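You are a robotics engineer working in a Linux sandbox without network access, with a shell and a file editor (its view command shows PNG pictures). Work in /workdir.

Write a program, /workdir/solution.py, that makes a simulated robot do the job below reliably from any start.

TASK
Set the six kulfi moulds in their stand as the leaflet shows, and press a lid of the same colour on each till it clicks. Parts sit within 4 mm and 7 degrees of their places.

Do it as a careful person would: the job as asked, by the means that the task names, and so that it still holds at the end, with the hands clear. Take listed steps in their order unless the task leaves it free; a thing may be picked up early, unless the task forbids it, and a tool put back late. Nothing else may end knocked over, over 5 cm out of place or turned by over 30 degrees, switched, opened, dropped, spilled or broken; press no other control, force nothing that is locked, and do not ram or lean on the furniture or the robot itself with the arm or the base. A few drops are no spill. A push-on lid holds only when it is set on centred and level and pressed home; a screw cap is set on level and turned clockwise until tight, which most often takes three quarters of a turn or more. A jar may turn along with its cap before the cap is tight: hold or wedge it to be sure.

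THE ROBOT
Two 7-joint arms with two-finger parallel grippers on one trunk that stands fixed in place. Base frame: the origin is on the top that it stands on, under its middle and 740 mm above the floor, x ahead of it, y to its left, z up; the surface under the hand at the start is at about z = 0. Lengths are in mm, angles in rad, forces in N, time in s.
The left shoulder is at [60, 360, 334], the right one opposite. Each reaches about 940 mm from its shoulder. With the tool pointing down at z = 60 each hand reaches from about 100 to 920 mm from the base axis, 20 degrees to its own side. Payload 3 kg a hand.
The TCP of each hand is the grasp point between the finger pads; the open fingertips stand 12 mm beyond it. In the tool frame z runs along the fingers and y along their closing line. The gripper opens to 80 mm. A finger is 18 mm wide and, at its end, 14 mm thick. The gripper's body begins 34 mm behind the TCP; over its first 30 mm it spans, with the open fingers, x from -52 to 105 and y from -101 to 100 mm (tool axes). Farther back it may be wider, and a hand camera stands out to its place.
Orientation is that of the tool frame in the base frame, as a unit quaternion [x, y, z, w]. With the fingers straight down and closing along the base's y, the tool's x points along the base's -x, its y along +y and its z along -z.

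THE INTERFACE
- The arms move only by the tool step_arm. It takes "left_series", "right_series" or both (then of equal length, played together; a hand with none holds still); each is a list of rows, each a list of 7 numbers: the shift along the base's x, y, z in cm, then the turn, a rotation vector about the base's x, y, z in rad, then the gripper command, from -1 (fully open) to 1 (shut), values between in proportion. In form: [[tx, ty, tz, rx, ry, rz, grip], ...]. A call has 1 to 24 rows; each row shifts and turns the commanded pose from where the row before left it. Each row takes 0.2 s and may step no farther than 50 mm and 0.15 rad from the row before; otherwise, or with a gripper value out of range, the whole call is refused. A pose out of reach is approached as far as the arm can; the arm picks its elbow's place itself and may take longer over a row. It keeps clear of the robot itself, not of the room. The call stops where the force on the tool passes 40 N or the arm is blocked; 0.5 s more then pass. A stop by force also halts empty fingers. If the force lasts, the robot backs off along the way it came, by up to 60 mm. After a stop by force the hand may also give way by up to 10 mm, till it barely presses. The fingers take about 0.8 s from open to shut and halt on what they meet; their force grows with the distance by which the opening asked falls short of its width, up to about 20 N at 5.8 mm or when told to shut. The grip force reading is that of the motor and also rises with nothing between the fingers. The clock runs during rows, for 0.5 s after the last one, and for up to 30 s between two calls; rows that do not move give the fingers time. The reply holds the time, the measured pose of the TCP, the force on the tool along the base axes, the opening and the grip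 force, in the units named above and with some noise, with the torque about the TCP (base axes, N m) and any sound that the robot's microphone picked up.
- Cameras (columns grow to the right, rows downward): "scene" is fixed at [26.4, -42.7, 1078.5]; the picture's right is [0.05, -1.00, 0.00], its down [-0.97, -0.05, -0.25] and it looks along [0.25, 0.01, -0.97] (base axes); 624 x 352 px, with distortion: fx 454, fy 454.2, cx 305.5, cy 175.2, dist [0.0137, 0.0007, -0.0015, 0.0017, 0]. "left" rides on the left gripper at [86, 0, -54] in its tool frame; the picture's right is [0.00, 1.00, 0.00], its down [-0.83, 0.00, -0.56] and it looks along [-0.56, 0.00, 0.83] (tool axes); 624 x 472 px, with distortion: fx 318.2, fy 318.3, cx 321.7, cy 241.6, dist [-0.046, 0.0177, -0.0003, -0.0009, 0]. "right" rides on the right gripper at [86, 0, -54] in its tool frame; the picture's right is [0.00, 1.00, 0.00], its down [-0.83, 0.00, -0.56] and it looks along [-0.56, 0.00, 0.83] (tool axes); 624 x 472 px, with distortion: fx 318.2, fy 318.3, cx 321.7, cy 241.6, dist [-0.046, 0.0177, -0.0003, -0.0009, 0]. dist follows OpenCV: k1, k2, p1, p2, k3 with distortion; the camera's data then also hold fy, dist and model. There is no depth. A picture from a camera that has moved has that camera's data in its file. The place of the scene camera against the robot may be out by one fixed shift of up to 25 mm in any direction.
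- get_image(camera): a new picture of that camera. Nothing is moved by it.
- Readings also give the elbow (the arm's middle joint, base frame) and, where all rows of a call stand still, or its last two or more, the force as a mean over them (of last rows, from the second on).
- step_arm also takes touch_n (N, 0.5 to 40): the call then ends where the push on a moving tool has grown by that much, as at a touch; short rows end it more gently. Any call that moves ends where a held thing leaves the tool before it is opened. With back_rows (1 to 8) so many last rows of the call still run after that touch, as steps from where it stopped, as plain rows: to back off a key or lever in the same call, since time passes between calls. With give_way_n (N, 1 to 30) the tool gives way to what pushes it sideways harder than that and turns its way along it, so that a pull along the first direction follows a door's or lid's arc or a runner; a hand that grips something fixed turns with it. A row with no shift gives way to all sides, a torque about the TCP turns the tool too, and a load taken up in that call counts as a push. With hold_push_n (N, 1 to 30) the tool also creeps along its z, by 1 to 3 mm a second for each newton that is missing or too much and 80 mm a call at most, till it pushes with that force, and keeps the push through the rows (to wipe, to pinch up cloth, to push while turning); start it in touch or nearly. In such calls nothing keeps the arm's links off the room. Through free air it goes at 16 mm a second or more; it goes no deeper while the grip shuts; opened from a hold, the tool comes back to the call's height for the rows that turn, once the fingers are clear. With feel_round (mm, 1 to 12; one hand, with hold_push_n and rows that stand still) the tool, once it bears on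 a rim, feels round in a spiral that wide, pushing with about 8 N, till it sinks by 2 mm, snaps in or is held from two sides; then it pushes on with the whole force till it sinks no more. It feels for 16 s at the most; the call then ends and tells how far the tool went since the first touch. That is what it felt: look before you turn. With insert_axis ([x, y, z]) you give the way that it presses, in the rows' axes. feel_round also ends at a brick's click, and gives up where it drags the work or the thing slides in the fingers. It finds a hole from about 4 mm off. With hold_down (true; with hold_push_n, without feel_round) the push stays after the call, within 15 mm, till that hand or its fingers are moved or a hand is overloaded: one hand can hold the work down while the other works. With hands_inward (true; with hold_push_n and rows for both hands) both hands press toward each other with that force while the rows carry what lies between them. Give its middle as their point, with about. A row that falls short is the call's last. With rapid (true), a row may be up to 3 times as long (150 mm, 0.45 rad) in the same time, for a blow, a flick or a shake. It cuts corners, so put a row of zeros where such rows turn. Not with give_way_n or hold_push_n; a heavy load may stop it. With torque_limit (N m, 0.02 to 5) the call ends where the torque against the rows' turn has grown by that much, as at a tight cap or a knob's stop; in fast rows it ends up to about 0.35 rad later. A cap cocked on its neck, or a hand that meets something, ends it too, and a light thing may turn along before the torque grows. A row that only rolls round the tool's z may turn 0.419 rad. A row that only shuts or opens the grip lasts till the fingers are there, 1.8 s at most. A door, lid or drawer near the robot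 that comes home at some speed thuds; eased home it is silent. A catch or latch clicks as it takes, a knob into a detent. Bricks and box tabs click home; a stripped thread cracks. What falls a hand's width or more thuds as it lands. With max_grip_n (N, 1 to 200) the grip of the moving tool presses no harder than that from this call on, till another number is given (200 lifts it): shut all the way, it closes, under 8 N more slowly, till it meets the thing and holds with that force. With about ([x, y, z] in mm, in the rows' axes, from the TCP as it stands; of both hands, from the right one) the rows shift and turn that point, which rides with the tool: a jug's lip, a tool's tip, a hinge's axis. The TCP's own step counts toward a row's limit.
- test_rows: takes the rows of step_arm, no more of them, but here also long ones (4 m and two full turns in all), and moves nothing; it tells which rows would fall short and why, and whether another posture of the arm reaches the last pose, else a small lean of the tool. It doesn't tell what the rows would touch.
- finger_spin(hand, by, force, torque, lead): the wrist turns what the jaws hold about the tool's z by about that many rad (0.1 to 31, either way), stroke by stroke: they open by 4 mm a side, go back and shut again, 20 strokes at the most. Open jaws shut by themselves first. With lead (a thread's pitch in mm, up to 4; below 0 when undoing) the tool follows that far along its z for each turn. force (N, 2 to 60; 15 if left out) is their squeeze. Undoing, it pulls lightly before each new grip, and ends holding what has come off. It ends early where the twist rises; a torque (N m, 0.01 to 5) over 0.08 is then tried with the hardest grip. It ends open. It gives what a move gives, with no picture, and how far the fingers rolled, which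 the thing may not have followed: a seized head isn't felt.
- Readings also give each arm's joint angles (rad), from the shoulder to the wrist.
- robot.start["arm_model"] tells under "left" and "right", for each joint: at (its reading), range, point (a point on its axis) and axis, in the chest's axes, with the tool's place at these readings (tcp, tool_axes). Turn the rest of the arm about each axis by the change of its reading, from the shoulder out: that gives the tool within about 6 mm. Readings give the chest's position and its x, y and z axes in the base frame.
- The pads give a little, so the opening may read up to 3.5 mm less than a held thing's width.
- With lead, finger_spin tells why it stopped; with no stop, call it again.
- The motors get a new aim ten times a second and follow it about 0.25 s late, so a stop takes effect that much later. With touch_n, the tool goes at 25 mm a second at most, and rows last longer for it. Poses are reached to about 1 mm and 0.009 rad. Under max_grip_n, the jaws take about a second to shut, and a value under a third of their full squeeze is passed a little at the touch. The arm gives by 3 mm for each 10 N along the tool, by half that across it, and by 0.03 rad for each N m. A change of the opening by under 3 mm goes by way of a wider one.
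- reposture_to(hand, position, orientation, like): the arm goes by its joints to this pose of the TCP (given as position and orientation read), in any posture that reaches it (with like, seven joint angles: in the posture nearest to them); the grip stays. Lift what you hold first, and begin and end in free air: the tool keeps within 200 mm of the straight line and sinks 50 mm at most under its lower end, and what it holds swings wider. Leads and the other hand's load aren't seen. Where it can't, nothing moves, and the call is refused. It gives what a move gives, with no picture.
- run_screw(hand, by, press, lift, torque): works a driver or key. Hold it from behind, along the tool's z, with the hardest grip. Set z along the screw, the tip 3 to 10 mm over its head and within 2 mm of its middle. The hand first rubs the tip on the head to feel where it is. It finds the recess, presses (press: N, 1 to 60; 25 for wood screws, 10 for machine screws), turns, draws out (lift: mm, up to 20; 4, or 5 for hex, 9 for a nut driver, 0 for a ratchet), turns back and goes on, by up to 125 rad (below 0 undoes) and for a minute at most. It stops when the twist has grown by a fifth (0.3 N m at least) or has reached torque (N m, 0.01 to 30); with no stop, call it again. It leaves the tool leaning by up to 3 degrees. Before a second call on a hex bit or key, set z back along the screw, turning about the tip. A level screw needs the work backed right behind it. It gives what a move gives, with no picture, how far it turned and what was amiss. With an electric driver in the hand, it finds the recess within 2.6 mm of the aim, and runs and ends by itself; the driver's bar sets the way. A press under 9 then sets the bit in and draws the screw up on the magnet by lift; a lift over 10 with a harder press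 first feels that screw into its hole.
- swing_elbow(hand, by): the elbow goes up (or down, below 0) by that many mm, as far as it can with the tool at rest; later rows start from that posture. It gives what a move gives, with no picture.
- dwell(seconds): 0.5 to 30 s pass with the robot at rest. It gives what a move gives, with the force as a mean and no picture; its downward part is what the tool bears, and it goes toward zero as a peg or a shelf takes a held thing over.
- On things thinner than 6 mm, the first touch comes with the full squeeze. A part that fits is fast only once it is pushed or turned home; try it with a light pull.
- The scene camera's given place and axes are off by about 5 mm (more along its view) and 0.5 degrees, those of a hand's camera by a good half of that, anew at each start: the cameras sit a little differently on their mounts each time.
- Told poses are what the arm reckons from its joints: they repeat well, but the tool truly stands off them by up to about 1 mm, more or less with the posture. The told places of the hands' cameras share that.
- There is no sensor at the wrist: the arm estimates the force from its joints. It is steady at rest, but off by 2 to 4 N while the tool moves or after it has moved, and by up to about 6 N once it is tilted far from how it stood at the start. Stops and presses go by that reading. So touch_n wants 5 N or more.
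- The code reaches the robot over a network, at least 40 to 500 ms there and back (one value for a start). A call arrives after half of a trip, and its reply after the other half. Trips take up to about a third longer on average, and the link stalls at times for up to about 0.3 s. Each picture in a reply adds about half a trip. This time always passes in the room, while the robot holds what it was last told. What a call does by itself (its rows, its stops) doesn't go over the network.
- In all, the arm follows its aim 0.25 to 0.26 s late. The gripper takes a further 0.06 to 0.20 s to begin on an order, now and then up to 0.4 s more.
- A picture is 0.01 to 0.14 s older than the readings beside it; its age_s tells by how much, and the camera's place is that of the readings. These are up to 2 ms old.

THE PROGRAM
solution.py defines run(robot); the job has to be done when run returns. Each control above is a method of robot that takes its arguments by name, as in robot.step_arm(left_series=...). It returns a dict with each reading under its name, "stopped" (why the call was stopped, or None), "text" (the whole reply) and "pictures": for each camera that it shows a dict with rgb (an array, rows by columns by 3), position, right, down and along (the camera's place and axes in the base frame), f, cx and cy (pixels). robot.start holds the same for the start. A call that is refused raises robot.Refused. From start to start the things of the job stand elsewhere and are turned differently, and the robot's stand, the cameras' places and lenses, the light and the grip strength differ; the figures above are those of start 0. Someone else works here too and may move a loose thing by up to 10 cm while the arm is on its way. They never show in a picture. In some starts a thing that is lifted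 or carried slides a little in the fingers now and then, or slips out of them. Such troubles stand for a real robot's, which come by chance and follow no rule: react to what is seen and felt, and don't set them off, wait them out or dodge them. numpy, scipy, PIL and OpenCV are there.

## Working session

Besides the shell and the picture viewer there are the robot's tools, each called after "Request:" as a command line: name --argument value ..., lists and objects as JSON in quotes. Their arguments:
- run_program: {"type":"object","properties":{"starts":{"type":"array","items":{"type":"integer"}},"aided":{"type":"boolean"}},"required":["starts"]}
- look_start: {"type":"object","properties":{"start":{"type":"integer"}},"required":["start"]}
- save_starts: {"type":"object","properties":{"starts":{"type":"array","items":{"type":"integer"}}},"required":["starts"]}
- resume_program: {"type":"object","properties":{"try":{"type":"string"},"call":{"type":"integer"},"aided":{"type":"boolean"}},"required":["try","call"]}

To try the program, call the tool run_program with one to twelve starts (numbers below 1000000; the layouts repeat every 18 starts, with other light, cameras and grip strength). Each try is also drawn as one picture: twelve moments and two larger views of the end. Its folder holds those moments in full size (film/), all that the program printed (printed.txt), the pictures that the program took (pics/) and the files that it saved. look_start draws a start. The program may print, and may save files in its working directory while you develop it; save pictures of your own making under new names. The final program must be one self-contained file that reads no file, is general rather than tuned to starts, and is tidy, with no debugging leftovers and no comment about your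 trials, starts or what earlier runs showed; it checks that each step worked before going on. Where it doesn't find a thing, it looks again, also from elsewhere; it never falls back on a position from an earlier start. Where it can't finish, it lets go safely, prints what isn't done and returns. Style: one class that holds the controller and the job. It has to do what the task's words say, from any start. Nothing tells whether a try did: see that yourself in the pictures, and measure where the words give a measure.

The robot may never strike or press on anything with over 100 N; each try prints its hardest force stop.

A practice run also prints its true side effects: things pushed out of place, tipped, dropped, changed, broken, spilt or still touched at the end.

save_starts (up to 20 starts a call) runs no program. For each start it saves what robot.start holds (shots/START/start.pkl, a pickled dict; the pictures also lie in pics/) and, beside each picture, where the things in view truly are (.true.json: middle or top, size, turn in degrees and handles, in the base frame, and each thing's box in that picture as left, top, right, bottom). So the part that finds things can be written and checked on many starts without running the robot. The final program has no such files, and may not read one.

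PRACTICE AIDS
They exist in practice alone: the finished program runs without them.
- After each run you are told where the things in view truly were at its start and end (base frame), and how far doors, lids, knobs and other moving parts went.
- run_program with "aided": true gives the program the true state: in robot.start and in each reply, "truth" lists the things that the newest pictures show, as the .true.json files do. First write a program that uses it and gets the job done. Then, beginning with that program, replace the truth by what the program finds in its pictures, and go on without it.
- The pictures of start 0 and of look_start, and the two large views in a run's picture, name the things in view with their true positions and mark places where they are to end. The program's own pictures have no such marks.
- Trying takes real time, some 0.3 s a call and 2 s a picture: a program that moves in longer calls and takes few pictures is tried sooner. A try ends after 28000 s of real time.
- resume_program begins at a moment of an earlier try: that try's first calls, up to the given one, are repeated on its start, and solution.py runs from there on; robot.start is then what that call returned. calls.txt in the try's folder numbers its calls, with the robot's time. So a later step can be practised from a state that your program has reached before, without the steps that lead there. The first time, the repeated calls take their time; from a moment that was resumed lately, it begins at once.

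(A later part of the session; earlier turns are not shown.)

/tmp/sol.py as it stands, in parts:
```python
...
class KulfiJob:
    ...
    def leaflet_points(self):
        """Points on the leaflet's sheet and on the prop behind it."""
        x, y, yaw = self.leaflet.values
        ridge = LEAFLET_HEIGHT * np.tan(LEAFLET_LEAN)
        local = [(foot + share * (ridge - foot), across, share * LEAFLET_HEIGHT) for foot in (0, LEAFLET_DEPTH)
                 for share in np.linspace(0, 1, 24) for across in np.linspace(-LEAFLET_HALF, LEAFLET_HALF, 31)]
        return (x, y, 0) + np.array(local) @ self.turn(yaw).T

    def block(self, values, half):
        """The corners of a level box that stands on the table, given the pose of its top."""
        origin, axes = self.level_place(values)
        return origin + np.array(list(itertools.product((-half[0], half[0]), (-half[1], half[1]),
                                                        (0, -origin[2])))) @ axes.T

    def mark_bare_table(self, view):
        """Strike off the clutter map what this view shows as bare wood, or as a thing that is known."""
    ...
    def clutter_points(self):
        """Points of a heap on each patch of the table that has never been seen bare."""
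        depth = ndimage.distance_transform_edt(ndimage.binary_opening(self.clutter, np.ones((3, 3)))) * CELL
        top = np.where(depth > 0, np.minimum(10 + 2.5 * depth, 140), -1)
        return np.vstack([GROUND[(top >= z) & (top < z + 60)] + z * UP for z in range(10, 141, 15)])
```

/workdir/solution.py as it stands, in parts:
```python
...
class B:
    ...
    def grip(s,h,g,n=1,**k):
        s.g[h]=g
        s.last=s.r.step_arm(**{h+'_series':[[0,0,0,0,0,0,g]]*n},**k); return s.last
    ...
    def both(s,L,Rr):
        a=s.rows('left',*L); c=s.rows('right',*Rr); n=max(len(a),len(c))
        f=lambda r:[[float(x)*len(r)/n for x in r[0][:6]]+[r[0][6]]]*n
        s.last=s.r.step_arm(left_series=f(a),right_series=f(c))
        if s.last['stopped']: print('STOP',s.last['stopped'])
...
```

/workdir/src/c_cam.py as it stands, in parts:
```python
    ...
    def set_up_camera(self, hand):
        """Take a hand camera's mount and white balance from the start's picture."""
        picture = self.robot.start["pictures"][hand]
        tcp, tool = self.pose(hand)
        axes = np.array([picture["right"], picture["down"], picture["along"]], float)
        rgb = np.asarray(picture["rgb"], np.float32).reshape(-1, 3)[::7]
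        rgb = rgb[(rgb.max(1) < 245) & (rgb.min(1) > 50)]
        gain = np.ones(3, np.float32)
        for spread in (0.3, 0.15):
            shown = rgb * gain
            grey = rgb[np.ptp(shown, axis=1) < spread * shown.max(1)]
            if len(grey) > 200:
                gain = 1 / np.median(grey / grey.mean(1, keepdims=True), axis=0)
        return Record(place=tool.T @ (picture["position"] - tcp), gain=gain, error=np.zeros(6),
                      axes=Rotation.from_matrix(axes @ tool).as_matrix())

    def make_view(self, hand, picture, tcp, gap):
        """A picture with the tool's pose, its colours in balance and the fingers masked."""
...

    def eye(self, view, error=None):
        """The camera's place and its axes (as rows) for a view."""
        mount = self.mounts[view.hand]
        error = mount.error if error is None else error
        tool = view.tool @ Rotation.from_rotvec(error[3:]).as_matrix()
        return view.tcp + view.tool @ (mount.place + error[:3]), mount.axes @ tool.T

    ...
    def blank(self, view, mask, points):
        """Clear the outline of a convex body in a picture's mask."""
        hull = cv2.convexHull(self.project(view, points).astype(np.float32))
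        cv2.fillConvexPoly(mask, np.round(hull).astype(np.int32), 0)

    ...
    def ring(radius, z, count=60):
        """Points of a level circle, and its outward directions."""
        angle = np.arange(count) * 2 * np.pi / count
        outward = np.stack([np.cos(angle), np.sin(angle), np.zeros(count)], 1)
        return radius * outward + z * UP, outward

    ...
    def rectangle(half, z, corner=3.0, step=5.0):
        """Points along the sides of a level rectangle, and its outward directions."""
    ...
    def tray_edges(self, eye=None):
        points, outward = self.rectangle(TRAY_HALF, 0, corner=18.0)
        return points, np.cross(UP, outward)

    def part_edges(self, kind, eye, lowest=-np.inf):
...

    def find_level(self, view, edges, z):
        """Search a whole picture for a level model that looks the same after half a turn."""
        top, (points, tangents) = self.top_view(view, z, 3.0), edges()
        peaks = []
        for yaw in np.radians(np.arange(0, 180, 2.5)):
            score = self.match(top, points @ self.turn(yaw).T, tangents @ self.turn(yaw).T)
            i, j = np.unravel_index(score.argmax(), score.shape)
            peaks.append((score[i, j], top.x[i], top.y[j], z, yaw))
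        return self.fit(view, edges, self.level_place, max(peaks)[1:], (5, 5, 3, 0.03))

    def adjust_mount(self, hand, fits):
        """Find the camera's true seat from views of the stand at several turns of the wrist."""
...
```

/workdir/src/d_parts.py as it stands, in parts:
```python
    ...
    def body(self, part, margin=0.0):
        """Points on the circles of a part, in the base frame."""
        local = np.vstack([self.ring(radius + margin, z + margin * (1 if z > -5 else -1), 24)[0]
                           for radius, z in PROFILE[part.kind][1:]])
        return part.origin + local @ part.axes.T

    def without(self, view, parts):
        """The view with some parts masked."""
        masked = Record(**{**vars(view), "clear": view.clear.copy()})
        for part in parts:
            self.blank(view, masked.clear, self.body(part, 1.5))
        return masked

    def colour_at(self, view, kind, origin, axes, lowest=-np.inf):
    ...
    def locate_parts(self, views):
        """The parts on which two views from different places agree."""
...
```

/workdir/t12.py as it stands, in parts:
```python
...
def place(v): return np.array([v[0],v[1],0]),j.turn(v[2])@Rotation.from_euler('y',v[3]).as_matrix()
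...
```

```bash
cd /workdir && cat > src/a_head.py <<'E'
"""Set six kulfi moulds in their stand as the leaflet shows, and press their lids on.

The hand cameras survey the table and read the leaflet. Each part is then fetched, measured in
the fingers, set in its place by sight and touch, and looked at once more.

Lengths are in mm. A tool pose is (x, y, z, yaw, pitch, roll); at no pitch and roll the fingers
point down, and a positive pitch raises the camera's side.
"""
import itertools
from types import SimpleNamespace as Record

import cv2
import numpy as np
from scipy import ndimage
from scipy.optimize import least_squares
from scipy.spatial.transform import Rotation

UP = np.array([0.0, 0.0, 1.0])
RISE = np.array([0.0, 0.0, 1.0, 0.0, 0.0, 0.0])

# The set. A part's origin is the middle of its top, and its z runs up its axis.
COLOURS = {"yellow": (33, 62, 0.36), "green": (80, 160, 0.14), "pink": (305, 357, 0.16)}  # hues, least saturation
PROFILE = {"mould": ((21.5, 0.0), (22.6, -1.0), (16.2, -78.0)),
           "lid": ((24.0, 0.0), (25.5, -1.7), (25.5, -16.5))}
MOUTH, FILLING = (20.6, 0.0), (20.5, -2.9)
HEIGHT = {"mould": 78.0, "lid": 16.5}
RADIUS = {"mould": 22.5, "lid": 25.5}
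SEATED = {"mould": 85.0, "lid": 90.5}
STAND_HALF, STAND_TOP, PLATE, HOLE_RADIUS = (112.0, 74.0), 46.0, 2.0, 20.7
HOLES = [(u, v) for v in (36.0, -36.0) for u in (72.0, 0.0, -72.0)]  # back row first, right to left

# What else is on the table.
TRAY_HALF, TRAY_FLOOR, TRAY_RIM = (125.0, 90.0), 4.0, 13.0
LEAFLET_HALF, LEAFLET_HEIGHT, LEAFLET_DEPTH, LEAFLET_LEAN = 210.0, 265.0, 193.0, 0.53
DISCS = [(0.0, y, z) for z in (86.5, 42.0) for y in (-171.7, -127.0, -82.3)]  # the leaflet's picture of HOLES
TABLE, CELL = (100.0, 740.0, -700.0, 700.0), 10.0
GROUND = np.stack(np.broadcast_arrays(*np.ix_(np.arange(100, 820, CELL), np.arange(-760, 760, CELL)), 0.0), -1)

# The robot.
SIDE = {"left": 1.0, "right": -1.0}
SHOULDER = np.array([60.0, 360.0, 334.0])
HAND_BOXES = [((-34, -103, -100), (34, 103, -33)), ((30, -22, -100), (108, 22, -46)),
              ((-70, -70, -270), (50, 70, -100))]
HIGH = 350.0
VIEWPOINTS = [(480, 330, 0.25), (450, 60, 0.15), (400, 140, 0.6), (390, 420, 0.6)]  # x, y to the side, pitch
GRIP_DEPTH = {"mould": 12.0, "lid": 2.0}
OPENING = {"mould": 64.0, "lid": 68.0}
HOVER = {"mould": 165.0, "lid": 120.0}


class KulfiJob:
    """The controller of both arms and their cameras, and the job itself."""

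    class Setback(Exception):
        """A step did not go as planned."""

    def __init__(self, robot):
        self.robot = robot
        self.reading = robot.start
        self.heard = []
        self.grip = dict.fromkeys(SIDE, -1.0)
        self.mounts = {hand: self.set_up_camera(hand) for hand in SIDE}
        self.stand = None
        self.leaflet = None
        self.trays = []
        self.clutter = np.ones(GROUND.shape[:2], bool)
        self.parts = []
        self.seated = {}
        self.held = None
        self.surveys = 0

E
python - <<'E'
s=open('/workdir/src/c_cam.py').read()
s=s.replace("        tcp, tool = self.pose(hand)\n","        tcp, tool = self.pose(hand)[:3], self.tool_axes(self.pose(hand))\n")
s=s.replace('''        points, outward = self.rectangle(TRAY_HALF, 0, corner=18.0)
        return points, np.cross(UP, outward)
''','''        pieces = [self.rectangle(np.subtract(TRAY_HALF, inset), 0, corner=18.0) for inset in (0.0, 3.0)]
        points, outward = (np.vstack(column) for column in zip(*pieces))
        return points, np.cross(UP, outward)
''')
s=s.replace("max(peaks)[1:], (5, 5, 3, 0.03))","max(peaks)[1:], (5, 5, leeway, 0.03))").replace("def find_level(self, view, edges, z):","def find_level(self, view, edges, z, leeway):")
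s=s.replace('''    def eye(self, view, error=None):''','''    def look(self, hand):
        picture = self.robot.get_image(camera=hand)["pictures"][hand]
        return self.make_view(hand, picture, self.pose(hand)[:3], self.gap(hand))

    def eye(self, view, error=None):''')
open('/workdir/src/c_cam.py','w').write(s)
s=open('/workdir/src/d_parts.py').read()
s=s.replace('''    def without(self, view, parts):
        """The view with some parts masked."""
        masked = Record(**{**vars(view), "clear": view.clear.copy()})
        for part in parts:
            self.blank(view, masked.clear, self.body(part, 1.5))
        return masked
''','''    def without(self, view, parts=(), bodies=()):
        """The view with some parts, and other bodies given by their corners, masked."""
        masked = Record(**{**vars(view), "clear": view.clear.copy()})
        for points in [*bodies, *(self.body(part, 1.5) for part in parts)]:
            self.blank(view, masked.clear, points)
        return masked
''')
open('/workdir/src/d_parts.py','w').write(s)
E
cat > src/b_arms.py <<'E'
    # ------------------------------------------------------------------ arms

    @staticmethod
    def tool_axes(pose):
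        return Rotation.from_euler("ZXY", (pose[3], pose[5], np.pi + pose[4])).as_matrix()

    @staticmethod
    def azimuth(hand, point):
        return np.arctan2(point[1] - SIDE[hand] * SHOULDER[1], point[0] - SHOULDER[0])

    def unwound(self, hand, point, yaw):
        """The yaw, give or take whole turns, that lies within the wrist's range at this point."""
        middle = self.azimuth(hand, point) - SIDE[hand] * np.pi / 4
        return middle + (yaw - middle + np.pi) % (2 * np.pi) - np.pi

    def pose(self, hand):
        tcp = np.array(self.reading[f"{hand}_position"], float)
        yaw, roll, pitch = Rotation.from_quat(self.reading[f"{hand}_orientation"]).as_euler("ZXY")
        return np.array([*tcp, self.unwound(hand, tcp, yaw), pitch % (2 * np.pi) - np.pi, roll])

    def gap(self, hand):
        return float(self.reading[f"{hand}_finger_gap"])

    @staticmethod
    def spaced(start, goals, step, swing):
        """Poses along the straight lines through the goals, no farther apart than step and swing."""
        poses = []
        for goal in goals:
            change = goal - start
            count = int(max(np.linalg.norm(change[:3]) / step, np.abs(change[3:]).sum() / swing)) + 1
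            poses += [start + change * k / count for k in range(1, count + 1)]
            start = goal
        return poses

    def rows(self, hand, start, poses):
        rows = []
        for a, b in zip([start, *poses], poses):
            turn = Rotation.from_matrix(self.tool_axes(b) @ self.tool_axes(a).T).as_rotvec()
            rows.append([float(value) for value in (*(b[:3] - a[:3]) / 10, *turn, self.grip[hand])])
        return rows

    def send(self, hand, rows, **options):
        """Play rows on one arm; tell why it stopped early, if it did."""
        for first in range(0, len(rows), 24):
            self.reading = self.robot.step_arm(**{f"{hand}_series": rows[first:first + 24]}, **options)
            if self.reading.get("heard"):
                self.heard.append(str(self.reading["heard"]))
            if self.reading["stopped"]:
                return self.reading["stopped"]
        return None

    def glide(self, hand, goals, step=45.0, **options):
        """Move through the goals in straight lines, resting at each; tell why it stopped, if it did."""
        start, poses = self.pose(hand), []
        for a, b in zip([start, *goals], goals):
            poses += self.spaced(a, [b], step, 0.145) + [b]
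        return self.send(hand, self.rows(hand, start, poses), **options)

    def move(self, hand, goals, **options):
        """Move through free air."""
        stopped = self.glide(hand, goals, **options)
        miss = self.pose(hand) - goals[-1]
        if stopped or np.linalg.norm(miss[:3]) > 8 or np.abs(miss[3:]).max() > 0.06:
            raise self.Setback(f"the {hand} hand didn't arrive: {stopped or 'out of reach'}")

    def settle(self, hand, goal, tolerance):
        """Move a short way, and correct until the tool stands right over the goal."""
        self.move(hand, [goal], step=15.0)
        for _ in range(5):
            miss = goal - self.pose(hand)
            if np.linalg.norm(miss[:2]) < tolerance:
                break
            self.move(hand, [goal - 0.3 * miss])

    def set_fingers(self, hand, gap):
        self.grip[hand] = 1 - gap / 40
        pose = self.pose(hand)
        self.send(hand, self.rows(hand, pose, [pose]))

    def in_reach(self, hand, goals):
        """Whether the robot says that it can follow this way."""
        start = self.pose(hand)
        poses = self.spaced(start, goals, 120.0, 0.6)
        if len(poses) > 24:
            return False
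        try:
            reply = self.robot.test_rows(**{f"{hand}_series": self.rows(hand, start, poses)})
        except self.robot.Refused:
            return False
        return "fall short" not in reply["text"]

E
cat > src/f_plan.py <<'E'

    # ------------------------------------------------------------------ keeping clear

    def hole_centre(self, hole, z):
        return np.array([*self.stand[:2], z]) + self.turn(self.stand[3]) @ (*HOLES[hole], 0)

    def floor_at(self, point):
        """The height of what lies under a point: a tray's floor, or the table."""
        inside = [np.all(np.abs((point - tray[:3]) @ self.turn(tray[3]))[:2] < TRAY_HALF) for tray in self.trays]
        return TRAY_FLOOR if any(inside) else 0.0

    def obstacles(self, hand, but=()):
        """Points on all that the hand has to miss, each with the room to leave round it, and on the clutter."""
        pieces = [(self.ring(70, z, 24)[0], 15.0) for z in range(0, 500, 25)]
        other = self.pose(next(name for name in SIDE if name != hand))
        for low, high in HAND_BOXES:
            local = list(itertools.product(*(np.linspace(a, b, 5) for a, b in zip(low, high))))
            pieces.append((other[:3] + np.array(local) @ self.tool_axes(other).T, 25.0))
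        if self.leaflet:
            pieces.append((self.leaflet_points(), 14.0))
        for tray in self.trays:
            rim = self.rectangle(np.subtract(TRAY_HALF, 3), -4, corner=4.0, step=4.0)[0]
            pieces.append((tray[:3] + rim @ self.turn(tray[3]).T, 5.0))
        if self.stand is not None:
            plate = [self.rectangle(np.subtract(STAND_HALF, inset), z, corner=0.0, step=6.0)[0]
                     for inset, z in ((0, -42), (0, -28), (0, -14), (0, -2), (15, -2), (35, -2), (55, -2))]
            pieces.append((self.stand[:3] + np.vstack(plate) @ self.turn(self.stand[3]).T, 4.0))
        for part in [*self.parts, *self.seated.values()]:
            if not any(part is spared for spared in but):
                (r0, z0), (r1, z1) = PROFILE[part.kind][1:]
                rings = [self.ring(r0 + share * (r1 - r0), z0 + share * (z1 - z0), 30)[0]
                         for share in np.linspace(0, 1, int(HEIGHT[part.kind] / 12) + 2)]
                pieces.append((part.origin + np.vstack(rings + [self.ring(11, -1, 8)[0]]) @ part.axes.T, 2.0))
        return Record(points=np.vstack([points for points, _ in pieces]), clutter=self.clutter_points(),
                      room=np.concatenate([np.full(len(points), room) for points, room in pieces]))

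    def crowding(self, world, pose, gap, load=None):
        """How tight it is round the hand and its load at a pose: 0 with ample room, infinite in touch."""
        tool = self.tool_axes(pose)
        boxes = [(pose[:3], tool, low, high, 4.0) for low, high in HAND_BOXES]
        for sign in (1, -1):
            for width, out, z0, z1 in ((9, 14, -9, 12), (11, 22, -20, -9), (13, 30, -34, -20)):
                y0, y1 = sorted((sign * gap / 2, sign * (gap / 2 + out)))
                boxes.append((pose[:3], tool, (-width, y0, z0), (width, y1, z1), 0.0))
        if load:
            radius, carried = RADIUS[load.kind], self.carried(load, pose)
            boxes.append((carried.origin, carried.axes, (-radius, -radius, -HEIGHT[load.kind]), (radius, radius, 0), 0))
        near = np.linalg.norm(world.points - (pose[:3] - 90 * tool[:, 2]), axis=1) < 240
        clutter = world.clutter[np.linalg.norm(world.clutter - (pose[:3] - 50 * tool[:, 2]), axis=1) < 150]
        points, room, cost = np.vstack([world.points[near], clutter]), world.room[near], 0.0
        for origin, axes, low, high, margin in boxes:
            local = (points - origin) @ axes
            distance = np.linalg.norm(np.maximum(np.maximum(low - local, local - high), 0), axis=1) - margin
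            clearance = np.min(distance[:len(room)] - room, initial=np.inf)
            if clearance < 0 or origin[2] + np.minimum(axes[2] * low, axes[2] * high).sum() < margin:
                return np.inf
            cost += max(0.0, 1 - clearance / (12 + 4 * margin)) ** 2
            cost += 0.3 * np.sqrt(np.sum(np.maximum(0, 1 - distance[len(room):] / 12)))
        return cost

    def strain(self, hand, pose):
        """How near the arm is to the ends of its range at a pose: 0 at ease, infinite beyond them."""
        along = self.tool_axes(pose)[:, 2]
        flange = pose[:3] - 207 * along - SHOULDER * (1, SIDE[hand], 1)
        outward = flange - (flange @ along) * along
        span = np.linalg.norm(flange - 88 * outward / np.linalg.norm(outward))
        twist = SIDE[hand] * (pose[3] - self.azimuth(hand, pose))
        slack = np.array([(span - 232) / 50, (705 - span) / 60, (twist + 3.45) / 0.6, (1.9 - twist) / 0.5])
        return np.inf if slack.min() < 0 else np.sum(np.maximum(0, 1 - slack) ** 2) + 0.02 * twist ** 2

    def trouble(self, hand, world, poses, gap, load=None):
        """The cost of the worst of these poses."""
        worst = max(self.strain(hand, pose) for pose in poses)
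        for pose in poses:
            if worst < np.inf:
                worst = max(worst, self.strain(hand, pose) + self.crowding(world, pose, gap, load))
        return worst

    def yaws(self, hand, point):
        return self.azimuth(hand, point) + SIDE[hand] * np.radians(np.arange(-190, 101, 10))

    def routes(self, hand, world, goal):
        """Clear ways to a pose, each a list of poses: the straight one first, then by way of a corner."""
        start, gap = self.pose(hand), max(self.gap(hand), 40 * (1 - self.grip[hand]))
        ways = [[goal]]
        for z in (max(start[2], goal[2]), 200.0, HIGH):
            up, over = (pose + max(0.0, z - pose[2]) * RISE for pose in (start, goal))
            ways.append([up, over, goal])
            for x, share in itertools.product((290.0, 350.0, 410.0, 470.0), (0.2, 0.5, 0.8)):
                corner = np.r_[x, (up + share * (over - up))[1:]]
                ways.append([up, corner, over, goal])
                ways.append([up, np.r_[corner[:3], up[3:]], np.r_[corner[:3], over[3:]], over, goal])
        ways = [[b for a, b in zip([start, *way], way) if np.abs(b - a).max() > 1e-6] or [goal] for way in ways]
        ways.sort(key=lambda way: np.linalg.norm(np.diff([start, *way], axis=0) * (1, 1, 1, 60, 60, 60), axis=1).sum())
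        ends = max(self.crowding(world, pose, gap, self.held) for pose in (start, goal))
        for allowed in (min(ends, 3.0) + 0.4, 1e3):
            for way in ways:
                poses = self.spaced(start, way, 25.0, 0.25)
                if all(self.strain(hand, pose) < np.inf for pose in poses[2:]) and all(
                        self.crowding(world, pose, gap, self.held) <= allowed for pose in poses):
                    yield way

    def travel(self, hand, choices):
        """Go to the first pose of the first choice, a list of poses, that the arm can follow throughout."""
        for other in SIDE:
            if other != hand:
                self.park(other)
        world = self.obstacles(hand)
        for poses in choices:
            for way in itertools.islice(self.routes(hand, world, poses[0]), 2):
                if self.in_reach(hand, way + poses[1:]):
                    self.move(hand, way)
                    return poses
        raise self.Setback(f"the {hand} hand has no clear way")

    def viewpoint(self, hand, x, y, pitch):
        return np.array([x, SIDE[hand] * y, HIGH, 0.0, pitch, 0.0])

    def park(self, hand):
        """Take a hand up and to its own side."""
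        goal, start = self.viewpoint(hand, *VIEWPOINTS[-1]), self.pose(hand)
        if np.linalg.norm((start - goal)[:3]) > 20:
            ways = itertools.islice(self.routes(hand, self.obstacles(hand), goal), 4)
            way = next((way for way in ways if self.in_reach(hand, way)), [np.r_[start[:2], HIGH, start[3:]], goal])
            self.move(hand, way)

    @staticmethod
    def best_few(options, count=5):
        """The cheapest of some (cost, poses), leaving out those much like a cheaper one."""
        chosen = []
        for cost, poses in sorted(options, key=lambda option: option[0]):
            if cost < np.inf and all(np.abs(poses[-1] - other[-1])[3:] @ (1, 3, 3) > 0.5 for _, other in chosen):
                chosen.append((cost, poses))
        return chosen[:count]
E
cat > src/g_survey.py <<'E'

    # ------------------------------------------------------------------ getting to know the table

    def look_round(self):
        """Pictures from high over the table, from other places each time."""
        shift = [(0, 0, 0), (-30, 70, 0), (25, -50, 0), (-45, -90, -0.1)][self.surveys % 4]
        self.surveys += 1
        views = []
        for hand in sorted(SIDE, key=lambda hand: SIDE[hand] * self.pose(hand)[1]):
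            self.park(hand)
        for hand in SIDE:
            for x, y, pitch in np.add(VIEWPOINTS, shift):
                self.move(hand, [self.viewpoint(hand, x, min(y, 450), pitch)])
                view = self.look(hand)
                carrying = self.held and self.held.hand == hand
                views.append(self.without(view, [self.carried(self.held)] if carrying else []))
            self.park(hand)
        return views

    def note_stand(self, values):
        """Keep the stand's pose, turned so that its back row stays the one it was, at first the far one."""
        x, y, _, yaw = values
        former = -np.pi / 2 if self.stand is None else self.stand[3]
        stand = np.array([x, y, STAND_TOP, former + (yaw - former + np.pi / 2) % np.pi - np.pi / 2])
        for part in self.seated.values():
            part.origin = stand[:3] + self.turn(stand[3] - former) @ (part.origin - self.stand[:3])
        self.stand = stand

    def find_stand(self, views):
        fits = [self.find_level(view, self.stand_edges, STAND_TOP, 3.0) for view in views]
        best = max(fits, key=lambda fit: fit.support * fit.seen)
        if best.support * best.seen < 0.45:
            raise self.Setback("the stand isn't to be seen")
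        self.note_stand(best.values)

    def calibrate(self, hand):
        """Look at the stand with the wrist turned three ways, which shows how the camera sits."""
        views, world = [], self.obstacles(hand)
        for twist in (1.5, 0.0, -1.5):
            yaw = self.azimuth(hand, self.stand) + SIDE[hand] * twist
            poses = [np.array([*self.stand[:2], z, yaw, pitch, 0.0]) for z in (190, 240, 300) for pitch in (0.0, 0.4)]
            self.travel(hand, [[pose] for pose in poses if self.trouble(hand, world, [pose], 80.0) < 2.0])
            views.append(self.look(hand))
        for span in ((10, 10, 4, 0.04), (2, 2, 1, 0.01), (2, 2, 1, 0.01)):
            fits = [(view, self.fit(view, self.stand_edges, self.level_place, self.stand, span)) for view in views]
            if min(fit.support for _, fit in fits) < 0.45:
                self.mounts[hand].error = np.zeros(6)
                raise self.Setback("the stand isn't where it was")
            (x, y, yaw), misfit = self.adjust_mount(hand, fits)
            self.note_stand((x, y, STAND_TOP, yaw))
        if misfit > 0.6:
            self.mounts[hand].error = np.zeros(6)
            raise self.Setback(f"the {hand} camera's views of the stand disagree")
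        self.mounts[hand].known = True

    def survey(self):
        """Find the leaflet, the stand, the trays and the loose parts, and what else is in the way."""
        views = self.look_round()
        leaflets = [leaflet for leaflet in map(self.read_leaflet, views) if leaflet and leaflet.support > 0.5
                    and sorted(leaflet.colours) == sorted(2 * list(COLOURS))]
        self.leaflet = max(leaflets, key=lambda leaflet: leaflet.support * leaflet.seen, default=self.leaflet)
        if not self.leaflet:
            raise self.Setback("the leaflet can't be read")
        steep = [view for view in views if self.eye(view)[1][2, 2] < -0.98]
        self.find_stand(steep)
        for hand in SIDE:
            if not self.mounts[hand].known:
                self.calibrate(hand)
        stand = self.block(self.stand, np.add(STAND_HALF, 4))
        fits = [self.find_level(self.without(view, bodies=[stand]), self.tray_edges, TRAY_RIM, 0.3) for view in steep]
        self.trays = []
        for fit in sorted(fits, key=lambda fit: -fit.support * fit.seen):
            if fit.support * fit.seen > 0.5 and all(np.linalg.norm((fit.values - tray)[:2]) > 170 for tray in self.trays):
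                self.trays.append(fit.values)
        self.parts = self.locate_parts([self.without(view, self.seated.values()) for view in views])
        self.clutter[:] = True
        for view in views:
            self.mark_bare_table(view)
E
sed -i 's/gain=gain, error=np.zeros(6),/gain=gain, error=np.zeros(6), known=False,/' src/c_cam.py
cat > src/h_job.py <<'E'

    # ------------------------------------------------------------------ a part in the fingers

    def held_place(self, pose, hold):
        """A held part's origin and axes.

        The hold is its origin's offset from the TCP in its own axes, then the tool's pitch and roll
        at which it is upright.
        """
        axes = self.tool_axes(pose) @ self.tool_axes((0, 0, 0, 0, *hold[3:])).T
        return pose[:3] + axes @ hold[:3], axes

    def carried(self, load, pose=None):
        origin, axes = self.held_place(self.pose(load.hand) if pose is None else pose, load.hold)
        return Record(kind=load.kind, colour=load.colour, origin=origin, axes=axes)

    def pose_for(self, hold, origin, yaw):
        """The tool's pose that has a held part upright with its origin here."""
        return np.array([*(origin - self.turn(yaw) @ hold[:3]), yaw, *hold[3:]])

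    def holds(self):
        return self.held is not None and abs(self.gap(self.held.hand) - 2 * RADIUS[self.held.kind] + 4) < 9

    def measure_hold(self, view):
        """See how the part sits in the fingers."""
        load = self.held
        if not self.holds():
            raise self.Setback(f"the {load.colour} {load.kind} has left the fingers")
        pose = self.pose(view.hand)
        tool = Rotation.from_matrix(view.tool).as_euler("ZXY")
        pose[3:] = tool[0], tool[2] - np.pi, tool[1]
        fits = [self.fit_part(view, load.kind, lambda hold: self.held_place(pose, hold), load.hold, span)
                for span in ((1.5, 0.7, 1.5, 0.02, 0.01), (6, 1, 6, 0.12, 0.02))]
        best = fits[0] if fits[0].score > fits[1].score - 0.05 else fits[1]
        if best.score < 0.4:
            raise self.Setback(f"the {load.colour} {load.kind} sits oddly in the fingers")
        load.hold = best.values

    def at_height(self, view, part, z):
        """Slide a fitted part along the line of sight to the height at which it has to be."""
        ray = part.origin - self.eye(view)[0]
        part.origin = part.origin + ray * (z - part.origin[2]) / ray[2]
        return part

    # ------------------------------------------------------------------ fetching

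    def setting_options(self, hand, world, kind, hole, hold):
        """Ways to bring a part with this hold down on its place: (cost, [hover, seated])."""
        target, options = self.hole_centre(hole, SEATED[kind]), []
        for yaw in self.yaws(hand, target):
            seated = self.pose_for(hold, target, yaw)
            hover = seated + (92.0 if kind == "mould" else 72.0) * RISE
            options.append((self.trouble(hand, world, [seated, hover], 2 * RADIUS[kind] + 10), [hover, seated]))
        return options

    def grasp_options(self, part, hole):
        """Ways to take a part such that it can be set on its place too, the best first: (hand, poses)."""
        found = []
        for hand in SIDE:
            world = self.obstacles(hand, but=[part, self.seated.get((hole, "mould"))])
            options = []
            for pitch in (0.0, 0.2, -0.2, 0.4, 0.6):
                tip = 12 * np.cos(pitch) + 9 * abs(np.sin(pitch))
                depth = min(GRIP_DEPTH[part.kind], HEIGHT[part.kind] - tip - 2.0)
                hold = np.array([0.0, 0.0, depth, pitch, 0.0])
                setting = min(cost for cost, _ in self.setting_options(hand, world, part.kind, hole, hold))
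                for yaw in self.yaws(hand, part.origin) if setting < np.inf else []:
                    grasp = self.pose_for(hold, part.origin, yaw)
                    hover = np.r_[grasp[:2], max(HOVER[part.kind], grasp[2] + 70), grasp[3:]]
                    cost = self.trouble(hand, world, [grasp, (grasp + hover) / 2, hover], OPENING[part.kind])
                    cost += 0.5 * setting + 0.8 * abs(pitch) - 0.002 * SIDE[hand] * part.origin[1]
                    options.append((cost, [hover, grasp]))
            found += [(cost, hand, poses) for cost, poses in self.best_few(options)]
        return [(hand, poses) for _, hand, poses in sorted(found, key=lambda option: option[0])]

    def approach(self, part, hole):
        """Bring a hand over a part; tell which, and its poses there and at the grasp."""
        for hand, poses in self.grasp_options(part, hole):
            self.grip[hand] = 1 - OPENING[part.kind] / 40
            if self.try_travel(hand, poses):
                return hand, poses
        raise self.Setback(f"no hand can get at the {part.colour} {part.kind}")

    def sight(self, hand, part, span):
        """Look at a loose part from near by; tell how far it is from where it was thought to be."""
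        view = self.look(hand)
        seen = self.fit_part(view, part.kind, self.upright_place, part.origin, span)
        if seen.score < 0.42 or seen.colour != part.colour:
            raise self.Setback(f"the {part.colour} {part.kind} isn't where it was")
        z = self.floor_at(seen.origin) + HEIGHT[part.kind]
        if abs(seen.origin[2] - z) < 3.0:
            self.at_height(view, seen, z)
        shift, part.origin = seen.origin - part.origin, seen.origin
        return np.r_[shift, 0.0, 0.0, 0.0]

    def fetch(self, kind, hole):
        """Take up a part of the colour that belongs in this hole."""
        colour = self.leaflet.colours[hole]
        parts = [part for part in self.parts if (part.kind, part.colour) == (kind, colour)]
        if not parts:
            raise self.Setback(f"no loose {colour} {kind} is to be seen")
        part = min(parts, key=lambda part: np.linalg.norm(part.origin - self.stand[:3]))
        hand, (hover, grasp) = self.approach(part, hole)
        grasp = grasp + self.sight(hand, part, (8, 8, 4))
        self.move(hand, [grasp + 28 * RISE])
        self.move(hand, [grasp], touch_n=9)
        if np.linalg.norm(self.sight(hand, part, (3, 3, 1))[:2]) > 3.5:
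            raise self.Setback(f"the {colour} {kind} has shifted")
        self.set_fingers(hand, 0.0)
        pose = self.pose(hand)
        offset = self.turn(pose[3]).T @ (part.origin - pose[:3]) * (1, 0, 1)
        self.parts = [other for other in self.parts if other is not part]
        self.held = Record(kind=kind, colour=colour, hand=hand, hold=np.r_[offset, pose[4:]])
        if not self.holds():
            raise self.Setback(f"the fingers missed the {colour} {kind}")
        self.move(hand, [np.r_[pose[:2], hover[2], pose[3:]]], step=25.0)

    # ------------------------------------------------------------------ setting

    def sight_stand(self, view):
        """Bring the stand's pose up to date from a near view."""
        view = self.without(view, [*self.seated.values(), *([self.carried(self.held)] if self.held else [])])
        fit = self.fit(view, self.stand_edges, self.level_place, self.stand, (6, 6, 0.3, 0.04))
        if fit.support < 0.5:
            raise self.Setback("the stand isn't where it was")
        self.note_stand(fit.values)

    def sight_rim(self, view, hole, span):
        """Bring the pose of the mould in a hole up to date from a near view."""
        mould = self.seated[hole, "mould"]
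        others = [part for part in self.seated.values() if part is not mould and np.linalg.norm(
            part.origin - self.eye(view)[0]) < np.linalg.norm(mould.origin - self.eye(view)[0])]
        view = self.without(view, [self.carried(self.held), *others])
        seen = self.fit_part(view, "mould", self.upright_place, np.r_[mould.origin[:2], SEATED["mould"]],
                             (span, span, 0.05), STAND_TOP + 4 - SEATED["mould"])
        if seen.score < 0.4 or seen.colour != mould.colour:
            raise self.Setback(f"the {mould.colour} mould isn't seen in its hole")
        mould.origin = seen.origin

    def carry_to(self, hole):
        """Bring the held part over its place, and look at both."""
        load = self.held
        world = self.obstacles(load.hand, but=[self.seated.get((hole, "mould"))])
        options = self.best_few(self.setting_options(load.hand, world, load.kind, hole, load.hold))
        self.travel(load.hand, [poses for _, poses in options])
        view = self.look(load.hand)
        self.measure_hold(view)
        self.sight_stand(view)
        return view

    def let_go(self, lift):
        """Open the fingers a little and draw the hand straight up."""
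        hand, self.held = self.held.hand, None
        self.set_fingers(hand, self.gap(hand) + 11)
        self.move(hand, [self.pose(hand) + lift * RISE], step=25.0)
        return hand

    def seat_mould(self, hole):
        """Lower the held mould into its hole till it stands on the floor of the stand."""
        self.carry_to(hole)
        hand, hold = self.held.hand, self.held.hold
        seated = self.pose_for(hold, self.hole_centre(hole, SEATED["mould"]), self.pose(hand)[3])
        self.move(hand, [seated + 85 * RISE])
        self.settle(hand, seated + 47 * RISE, 0.8)
        self.glide(hand, [seated - 3 * RISE], step=5.0, touch_n=7)
        if self.pose(hand)[2] > seated[2] + 4:
            raise self.Setback("the mould met something on its way into the hole")
        self.inspect(self.let_go(80.0), "mould", hole)

    def press_lid(self, hole):
        """Centre the held lid on its mould and press it on till it clicks."""
        view = self.carry_to(hole)
        hand, mould = self.held.hand, self.seated[hole, "mould"]
        self.sight_rim(view, hole, 3.0)
        home = lambda: self.pose_for(self.held.hold, np.r_[mould.origin[:2], SEATED["lid"]], self.pose(hand)[3])
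        self.move(hand, [home() + 32 * RISE])
        view = self.look(hand)
        self.measure_hold(view)
        self.sight_rim(view, hole, 1.5)
        seated = home()
        self.settle(hand, seated + 14 * RISE, 0.35)
        self.heard.clear()
        self.glide(hand, [np.r_[self.pose(hand)[:2], seated[2] - 3.5, self.pose(hand)[3:]]], step=2.0, touch_n=14)
        if not any("snap" in sound or "click" in sound for sound in self.heard):
            raise self.Setback("the lid didn't click")
        self.inspect(self.let_go(65.0), "lid", hole)

    def inspect(self, hand, kind, hole):
        """Make sure by sight that a part sits in its place."""
        view = self.look(hand)
        centre = self.hole_centre(hole, SEATED[kind])
        seen = self.fit_part(view, kind, self.upright_place, centre, (3, 3, 3), STAND_TOP + 4 - SEATED["mould"])
        if (seen.score < 0.4 or seen.colour != self.leaflet.colours[hole] or abs(seen.origin[2] - centre[2]) > 4
                or np.linalg.norm((self.at_height(view, seen, centre[2]).origin - centre)[:2]) > 4):
            raise self.Setback(f"the {kind} doesn't sit in its place")
        self.seated[hole, kind] = seen

    # ------------------------------------------------------------------ the job

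    def recover(self):
        """Draw the hands up, and look over the table again."""
        if self.held and not self.holds():
            self.held = None
        for hand in SIDE:
            pose = self.pose(hand)
            if not (self.held and self.held.hand == hand):
                self.set_fingers(hand, min(80.0, max(self.gap(hand) + 10, 60.0)))
            if pose[2] < 170:
                self.move(hand, [np.r_[pose[:2], 175.0, pose[3:]]], step=25.0)
        self.survey()

    def do_step(self, kind, hole):
        for attempt in range(5):
            try:
                if attempt or not self.parts:
                    self.recover()
                if not self.held:
                    self.fetch(kind, hole)
                (self.seat_mould if kind == "mould" else self.press_lid)(hole)
                return True
            except self.Setback as setback:
                print(f"{kind} {hole + 1}: {setback}")
        return False

    def run(self):
        for hand in SIDE:
            pose = self.pose(hand)
            self.move(hand, [np.r_[pose[:2], max(pose[2], HIGH + 10), pose[3:]]])
        steps = [(kind, hole) for kind in PROFILE for hole in range(len(HOLES))]
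        left = list(itertools.dropwhile(lambda step: self.do_step(*step), steps))
        for hand in SIDE:
            self.park(hand)
        print("Not done:", left) if left else print("Done.")


def run(robot):
    KulfiJob(robot).run()
E
python - <<'E'
s=open('/workdir/src/f_plan.py').read()
a=s.index('    def travel(self'); b=s.index('    def viewpoint(')
s=s[:a]+'''    def try_travel(self, hand, poses):
        """Go to the first of these poses, if there is a clear way and the arm can follow the rest too."""
        self.park(next(other for other in SIDE if other != hand))
        for way in itertools.islice(self.routes(hand, self.obstacles(hand), poses[0]), 2):
            if self.in_reach(hand, way + poses[1:]):
                self.move(hand, way)
                return True
        return False

    def travel(self, hand, choices):
        if not any(self.try_travel(hand, poses) for poses in choices):
            raise self.Setback(f"the {hand} hand has no clear way")

'''+s[b:]
open('/workdir/src/f_plan.py','w').write(s)
E
cat > debug_tail.py <<'E'


import pickle, time, traceback, functools
np.set_printoptions(precision=2, suppress=True, linewidth=200)
class Dbg(KulfiJob):
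    n = 0
    def log(self, *a):
        with open('log.txt', 'a') as f: print(f"[{self.reading['time_s']:6.1f}]", *a, file=f)
    def send(self, hand, rows, **o):
        r = super().send(hand, rows, **o)
        self.log('send', hand, len(rows), o, self.pose(hand), 'F', self.reading[hand+'_force'], 'gap', self.gap(hand), self.reading.get('heard') or '', r or '')
        return r
    def in_reach(self, hand, goals):
        r = super().in_reach(hand, goals)
        if not r: self.log('not in reach', hand, np.array(goals).tolist())
        return r
    def look(self, hand):
        r = self.robot.get_image(camera=hand); p = r['pictures'][hand]
        self.n += 1; self.truth = r.get('truth')
        state = {k: getattr(self, k) for k in ('stand', 'trays', 'held', 'mounts', 'parts', 'seated', 'leaflet', 'clutter', 'grip')}
        pickle.dump(dict(hand=hand, pic=p, reading={k: v for k, v in self.reading.items() if k != 'pictures'}, truth=self.truth, state=state), open(f'view{self.n:03d}.pkl', 'wb'))
        self.log('look', self.n, hand)
        if self.truth:
            c = self.pose(hand)[:3]
            for t in self.truth:
                if 'mould' in t['name'] and np.hypot(*(c[:2] - t['centre'][:2])) < 40: self.log('    truth', t['name'], t['centre'], t['foot_top_z'], 'tilt', t['tilt'])
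        return self.make_view(hand, p, self.pose(hand)[:3], self.gap(hand))
    def fit_part(self, view, kind, *a, **k):
        r = super().fit_part(view, kind, *a, **k)
        who = traceback.extract_stack()[-2].name
        if who == '<listcomp>': who = traceback.extract_stack()[-3].name
        if not who.startswith('find_'): self.log('   ', who, kind, r.colour, r.values, r.origin if len(r.values) > 3 else '', 'sup %.2f score %.2f seen %.2f' % (r.support, r.score, r.seen))
        return r
    def note_stand(self, v):
        super().note_stand(v); self.log('    stand', self.stand)
    def survey(self):
        t = time.time()
        try: super().survey()
        finally: self.log('survey', round(time.time() - t), [(p.kind, p.colour, p.origin.round().tolist()) for p in self.parts], self.trays, [m.error * [1, 1, 1, 1e3, 1e3, 1e3] for m in self.mounts.values()])
    def do_step(self, *a):
        self.log('==== step', a); return super().do_step(*a)

def run(robot):
    t = time.time(); j = Dbg(robot)
    try: j.run()
    finally: print('real', round(time.time() - t), 'sim', j.reading['time_s'], 'views', j.n)
E
cat > build.sh <<'E'
#!/bin/sh
cd /workdir; cat src/*.py > solution.py
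[ "$1" = final ] || cat debug_tail.py >> solution.py
python -m py_compile solution.py && wc -l solution.py
E
chmod +x build.sh; ./build.sh; python -m pyflakes solution.py 2>&1 | head
```

```text
1083 solution.py
python3.13: No module named pyflakes
```

Request:
run_program --starts '[0]' --aided true

```text
start 0: the program ran to its end; ended at 712 s after 402 calls; force stops 0; side effects: kulfi lid is still touched; picture: runs/007_start0/film.png
truly, at the start (base frame, mm): kulfi stand middle [319.0, 2.0, 23.0], turned 47.0 degrees; yellow kulfi mould middle [318.0, 275.0, 43.0], turned 90.0 degrees; green kulfi mould middle [342.0, 342.0, 43.0], turned 140.0 degrees; pink kulfi mould middle [319.0, 196.0, 43.0], turned 90.0 degrees; pink kulfi mould middle [401.0, 275.0, 43.0], turned 90.0 degrees; green kulfi mould middle [221.0, 291.0, 39.0], turned 15.0 degrees; yellow kulfi mould middle [501.0, 396.0, 39.0], turned 105.0 degrees; yellow mould lid middle [571.0, -349.0, 8.0], turned -152.0 degrees; green mould lid middle [535.0, -271.0, 8.0], turned -93.0 degrees; pink mould lid middle [241.0, -303.0, 8.0], turned -11.0 degrees; pink mould lid middle [364.0, -434.0, 8.0], turned 90.0 degrees; green mould lid middle [365.0, -253.0, 12.0], turned -84.0 degrees; yellow mould lid middle [211.0, -183.0, 8.0], turned -158.0 degrees; kulfi leaflet middle [615.0, -3.0, 133.0], turned -102.0 degrees; small black tray middle [360.0, 275.0, 7.0], turned -90.0 degrees; stone mortar middle [700.0, -440.0, 45.0], turned -90.0 degrees
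truly, at the end (base frame, mm): kulfi stand middle [319.0, 2.0, 23.0], turned 47.0 degrees; yellow kulfi mould middle [395.0, 29.0, 46.0], turned -68.0 degrees; green kulfi mould middle [292.0, 27.0, 46.0], turned -176.0 degrees; pink kulfi mould middle [295.0, -76.0, 46.0], turned 56.0 degrees; pink kulfi mould middle [341.0, 79.0, 46.0], turned 147.0 degrees; green kulfi mould middle [344.0, -24.0, 46.0], turned -121.0 degrees; yellow kulfi mould middle [243.0, -25.0, 46.0], turned 67.0 degrees; yellow mould lid middle [571.0, -349.0, 8.0], turned -152.0 degrees; green mould lid middle [535.0, -271.0, 8.0], turned -93.0 degrees; pink mould lid middle [395.0, -421.0, 342.0], turned -13.0 degrees; pink mould lid middle [364.0, -434.0, 8.0], turned 90.0 degrees; green mould lid middle [365.0, -253.0, 12.0], turned -84.0 degrees; yellow mould lid middle [211.0, -183.0, 8.0], turned -158.0 degrees; teal t-shirt middle [370.0, -568.0, 32.0], its own corners (two of the hem, then the upper outer ends) [[365.0, -489.0, 1.0], [373.0, -561.0, 1.0], [271.0, -617.0, 1.0], [447.0, -513.0, 1.0]], the middle of its top edge [347.0, -652.0, 5.0], 20% lying open; red checked cloth middle [301.0, 570.0, 24.0], its own corners [[383.0, 573.0, 1.0], [331.0, 473.0, 1.0], [215.0, 457.0, 18.0], [347.0, 616.0, 1.0]], 21% lying open; yellow dishcloth middle [490.0, 556.0, 18.0], its own corners [[447.0, 566.0, 6.0], [489.0, 481.0, 1.0], [544.0, 589.0, 6.0], [499.0, 669.0, 2.0]], 25% lying open
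mould 1: the right hand has no clear way
mould 5: the left hand didn't arrive: stopped in row 5 (left hand): the held thing left the tool; the commanded pose is now the measured one
mould 6: the left hand didn't arrive: stopped in row 5 (left hand): the held thing left the tool; the commanded pose is now the measured one
mould 6: the left hand didn't arrive: stopped in row 5 (left hand): the held thing left the tool; the commanded pose is now the measured one
lid 1: the pink mould isn't seen in its hole
lid 1: the pink mould isn't seen in its hole
lid 1: the pink mould isn't seen in its hole
lid 1: the pink mould isn't seen in its hole
lid 1: the pink mould isn't seen in its hole
Not done: [('lid', 0), ('lid', 1), ('lid', 2), ('lid', 3), ('lid', 4), ('lid', 5)]
real 1280 sim 711.5 views 116
```

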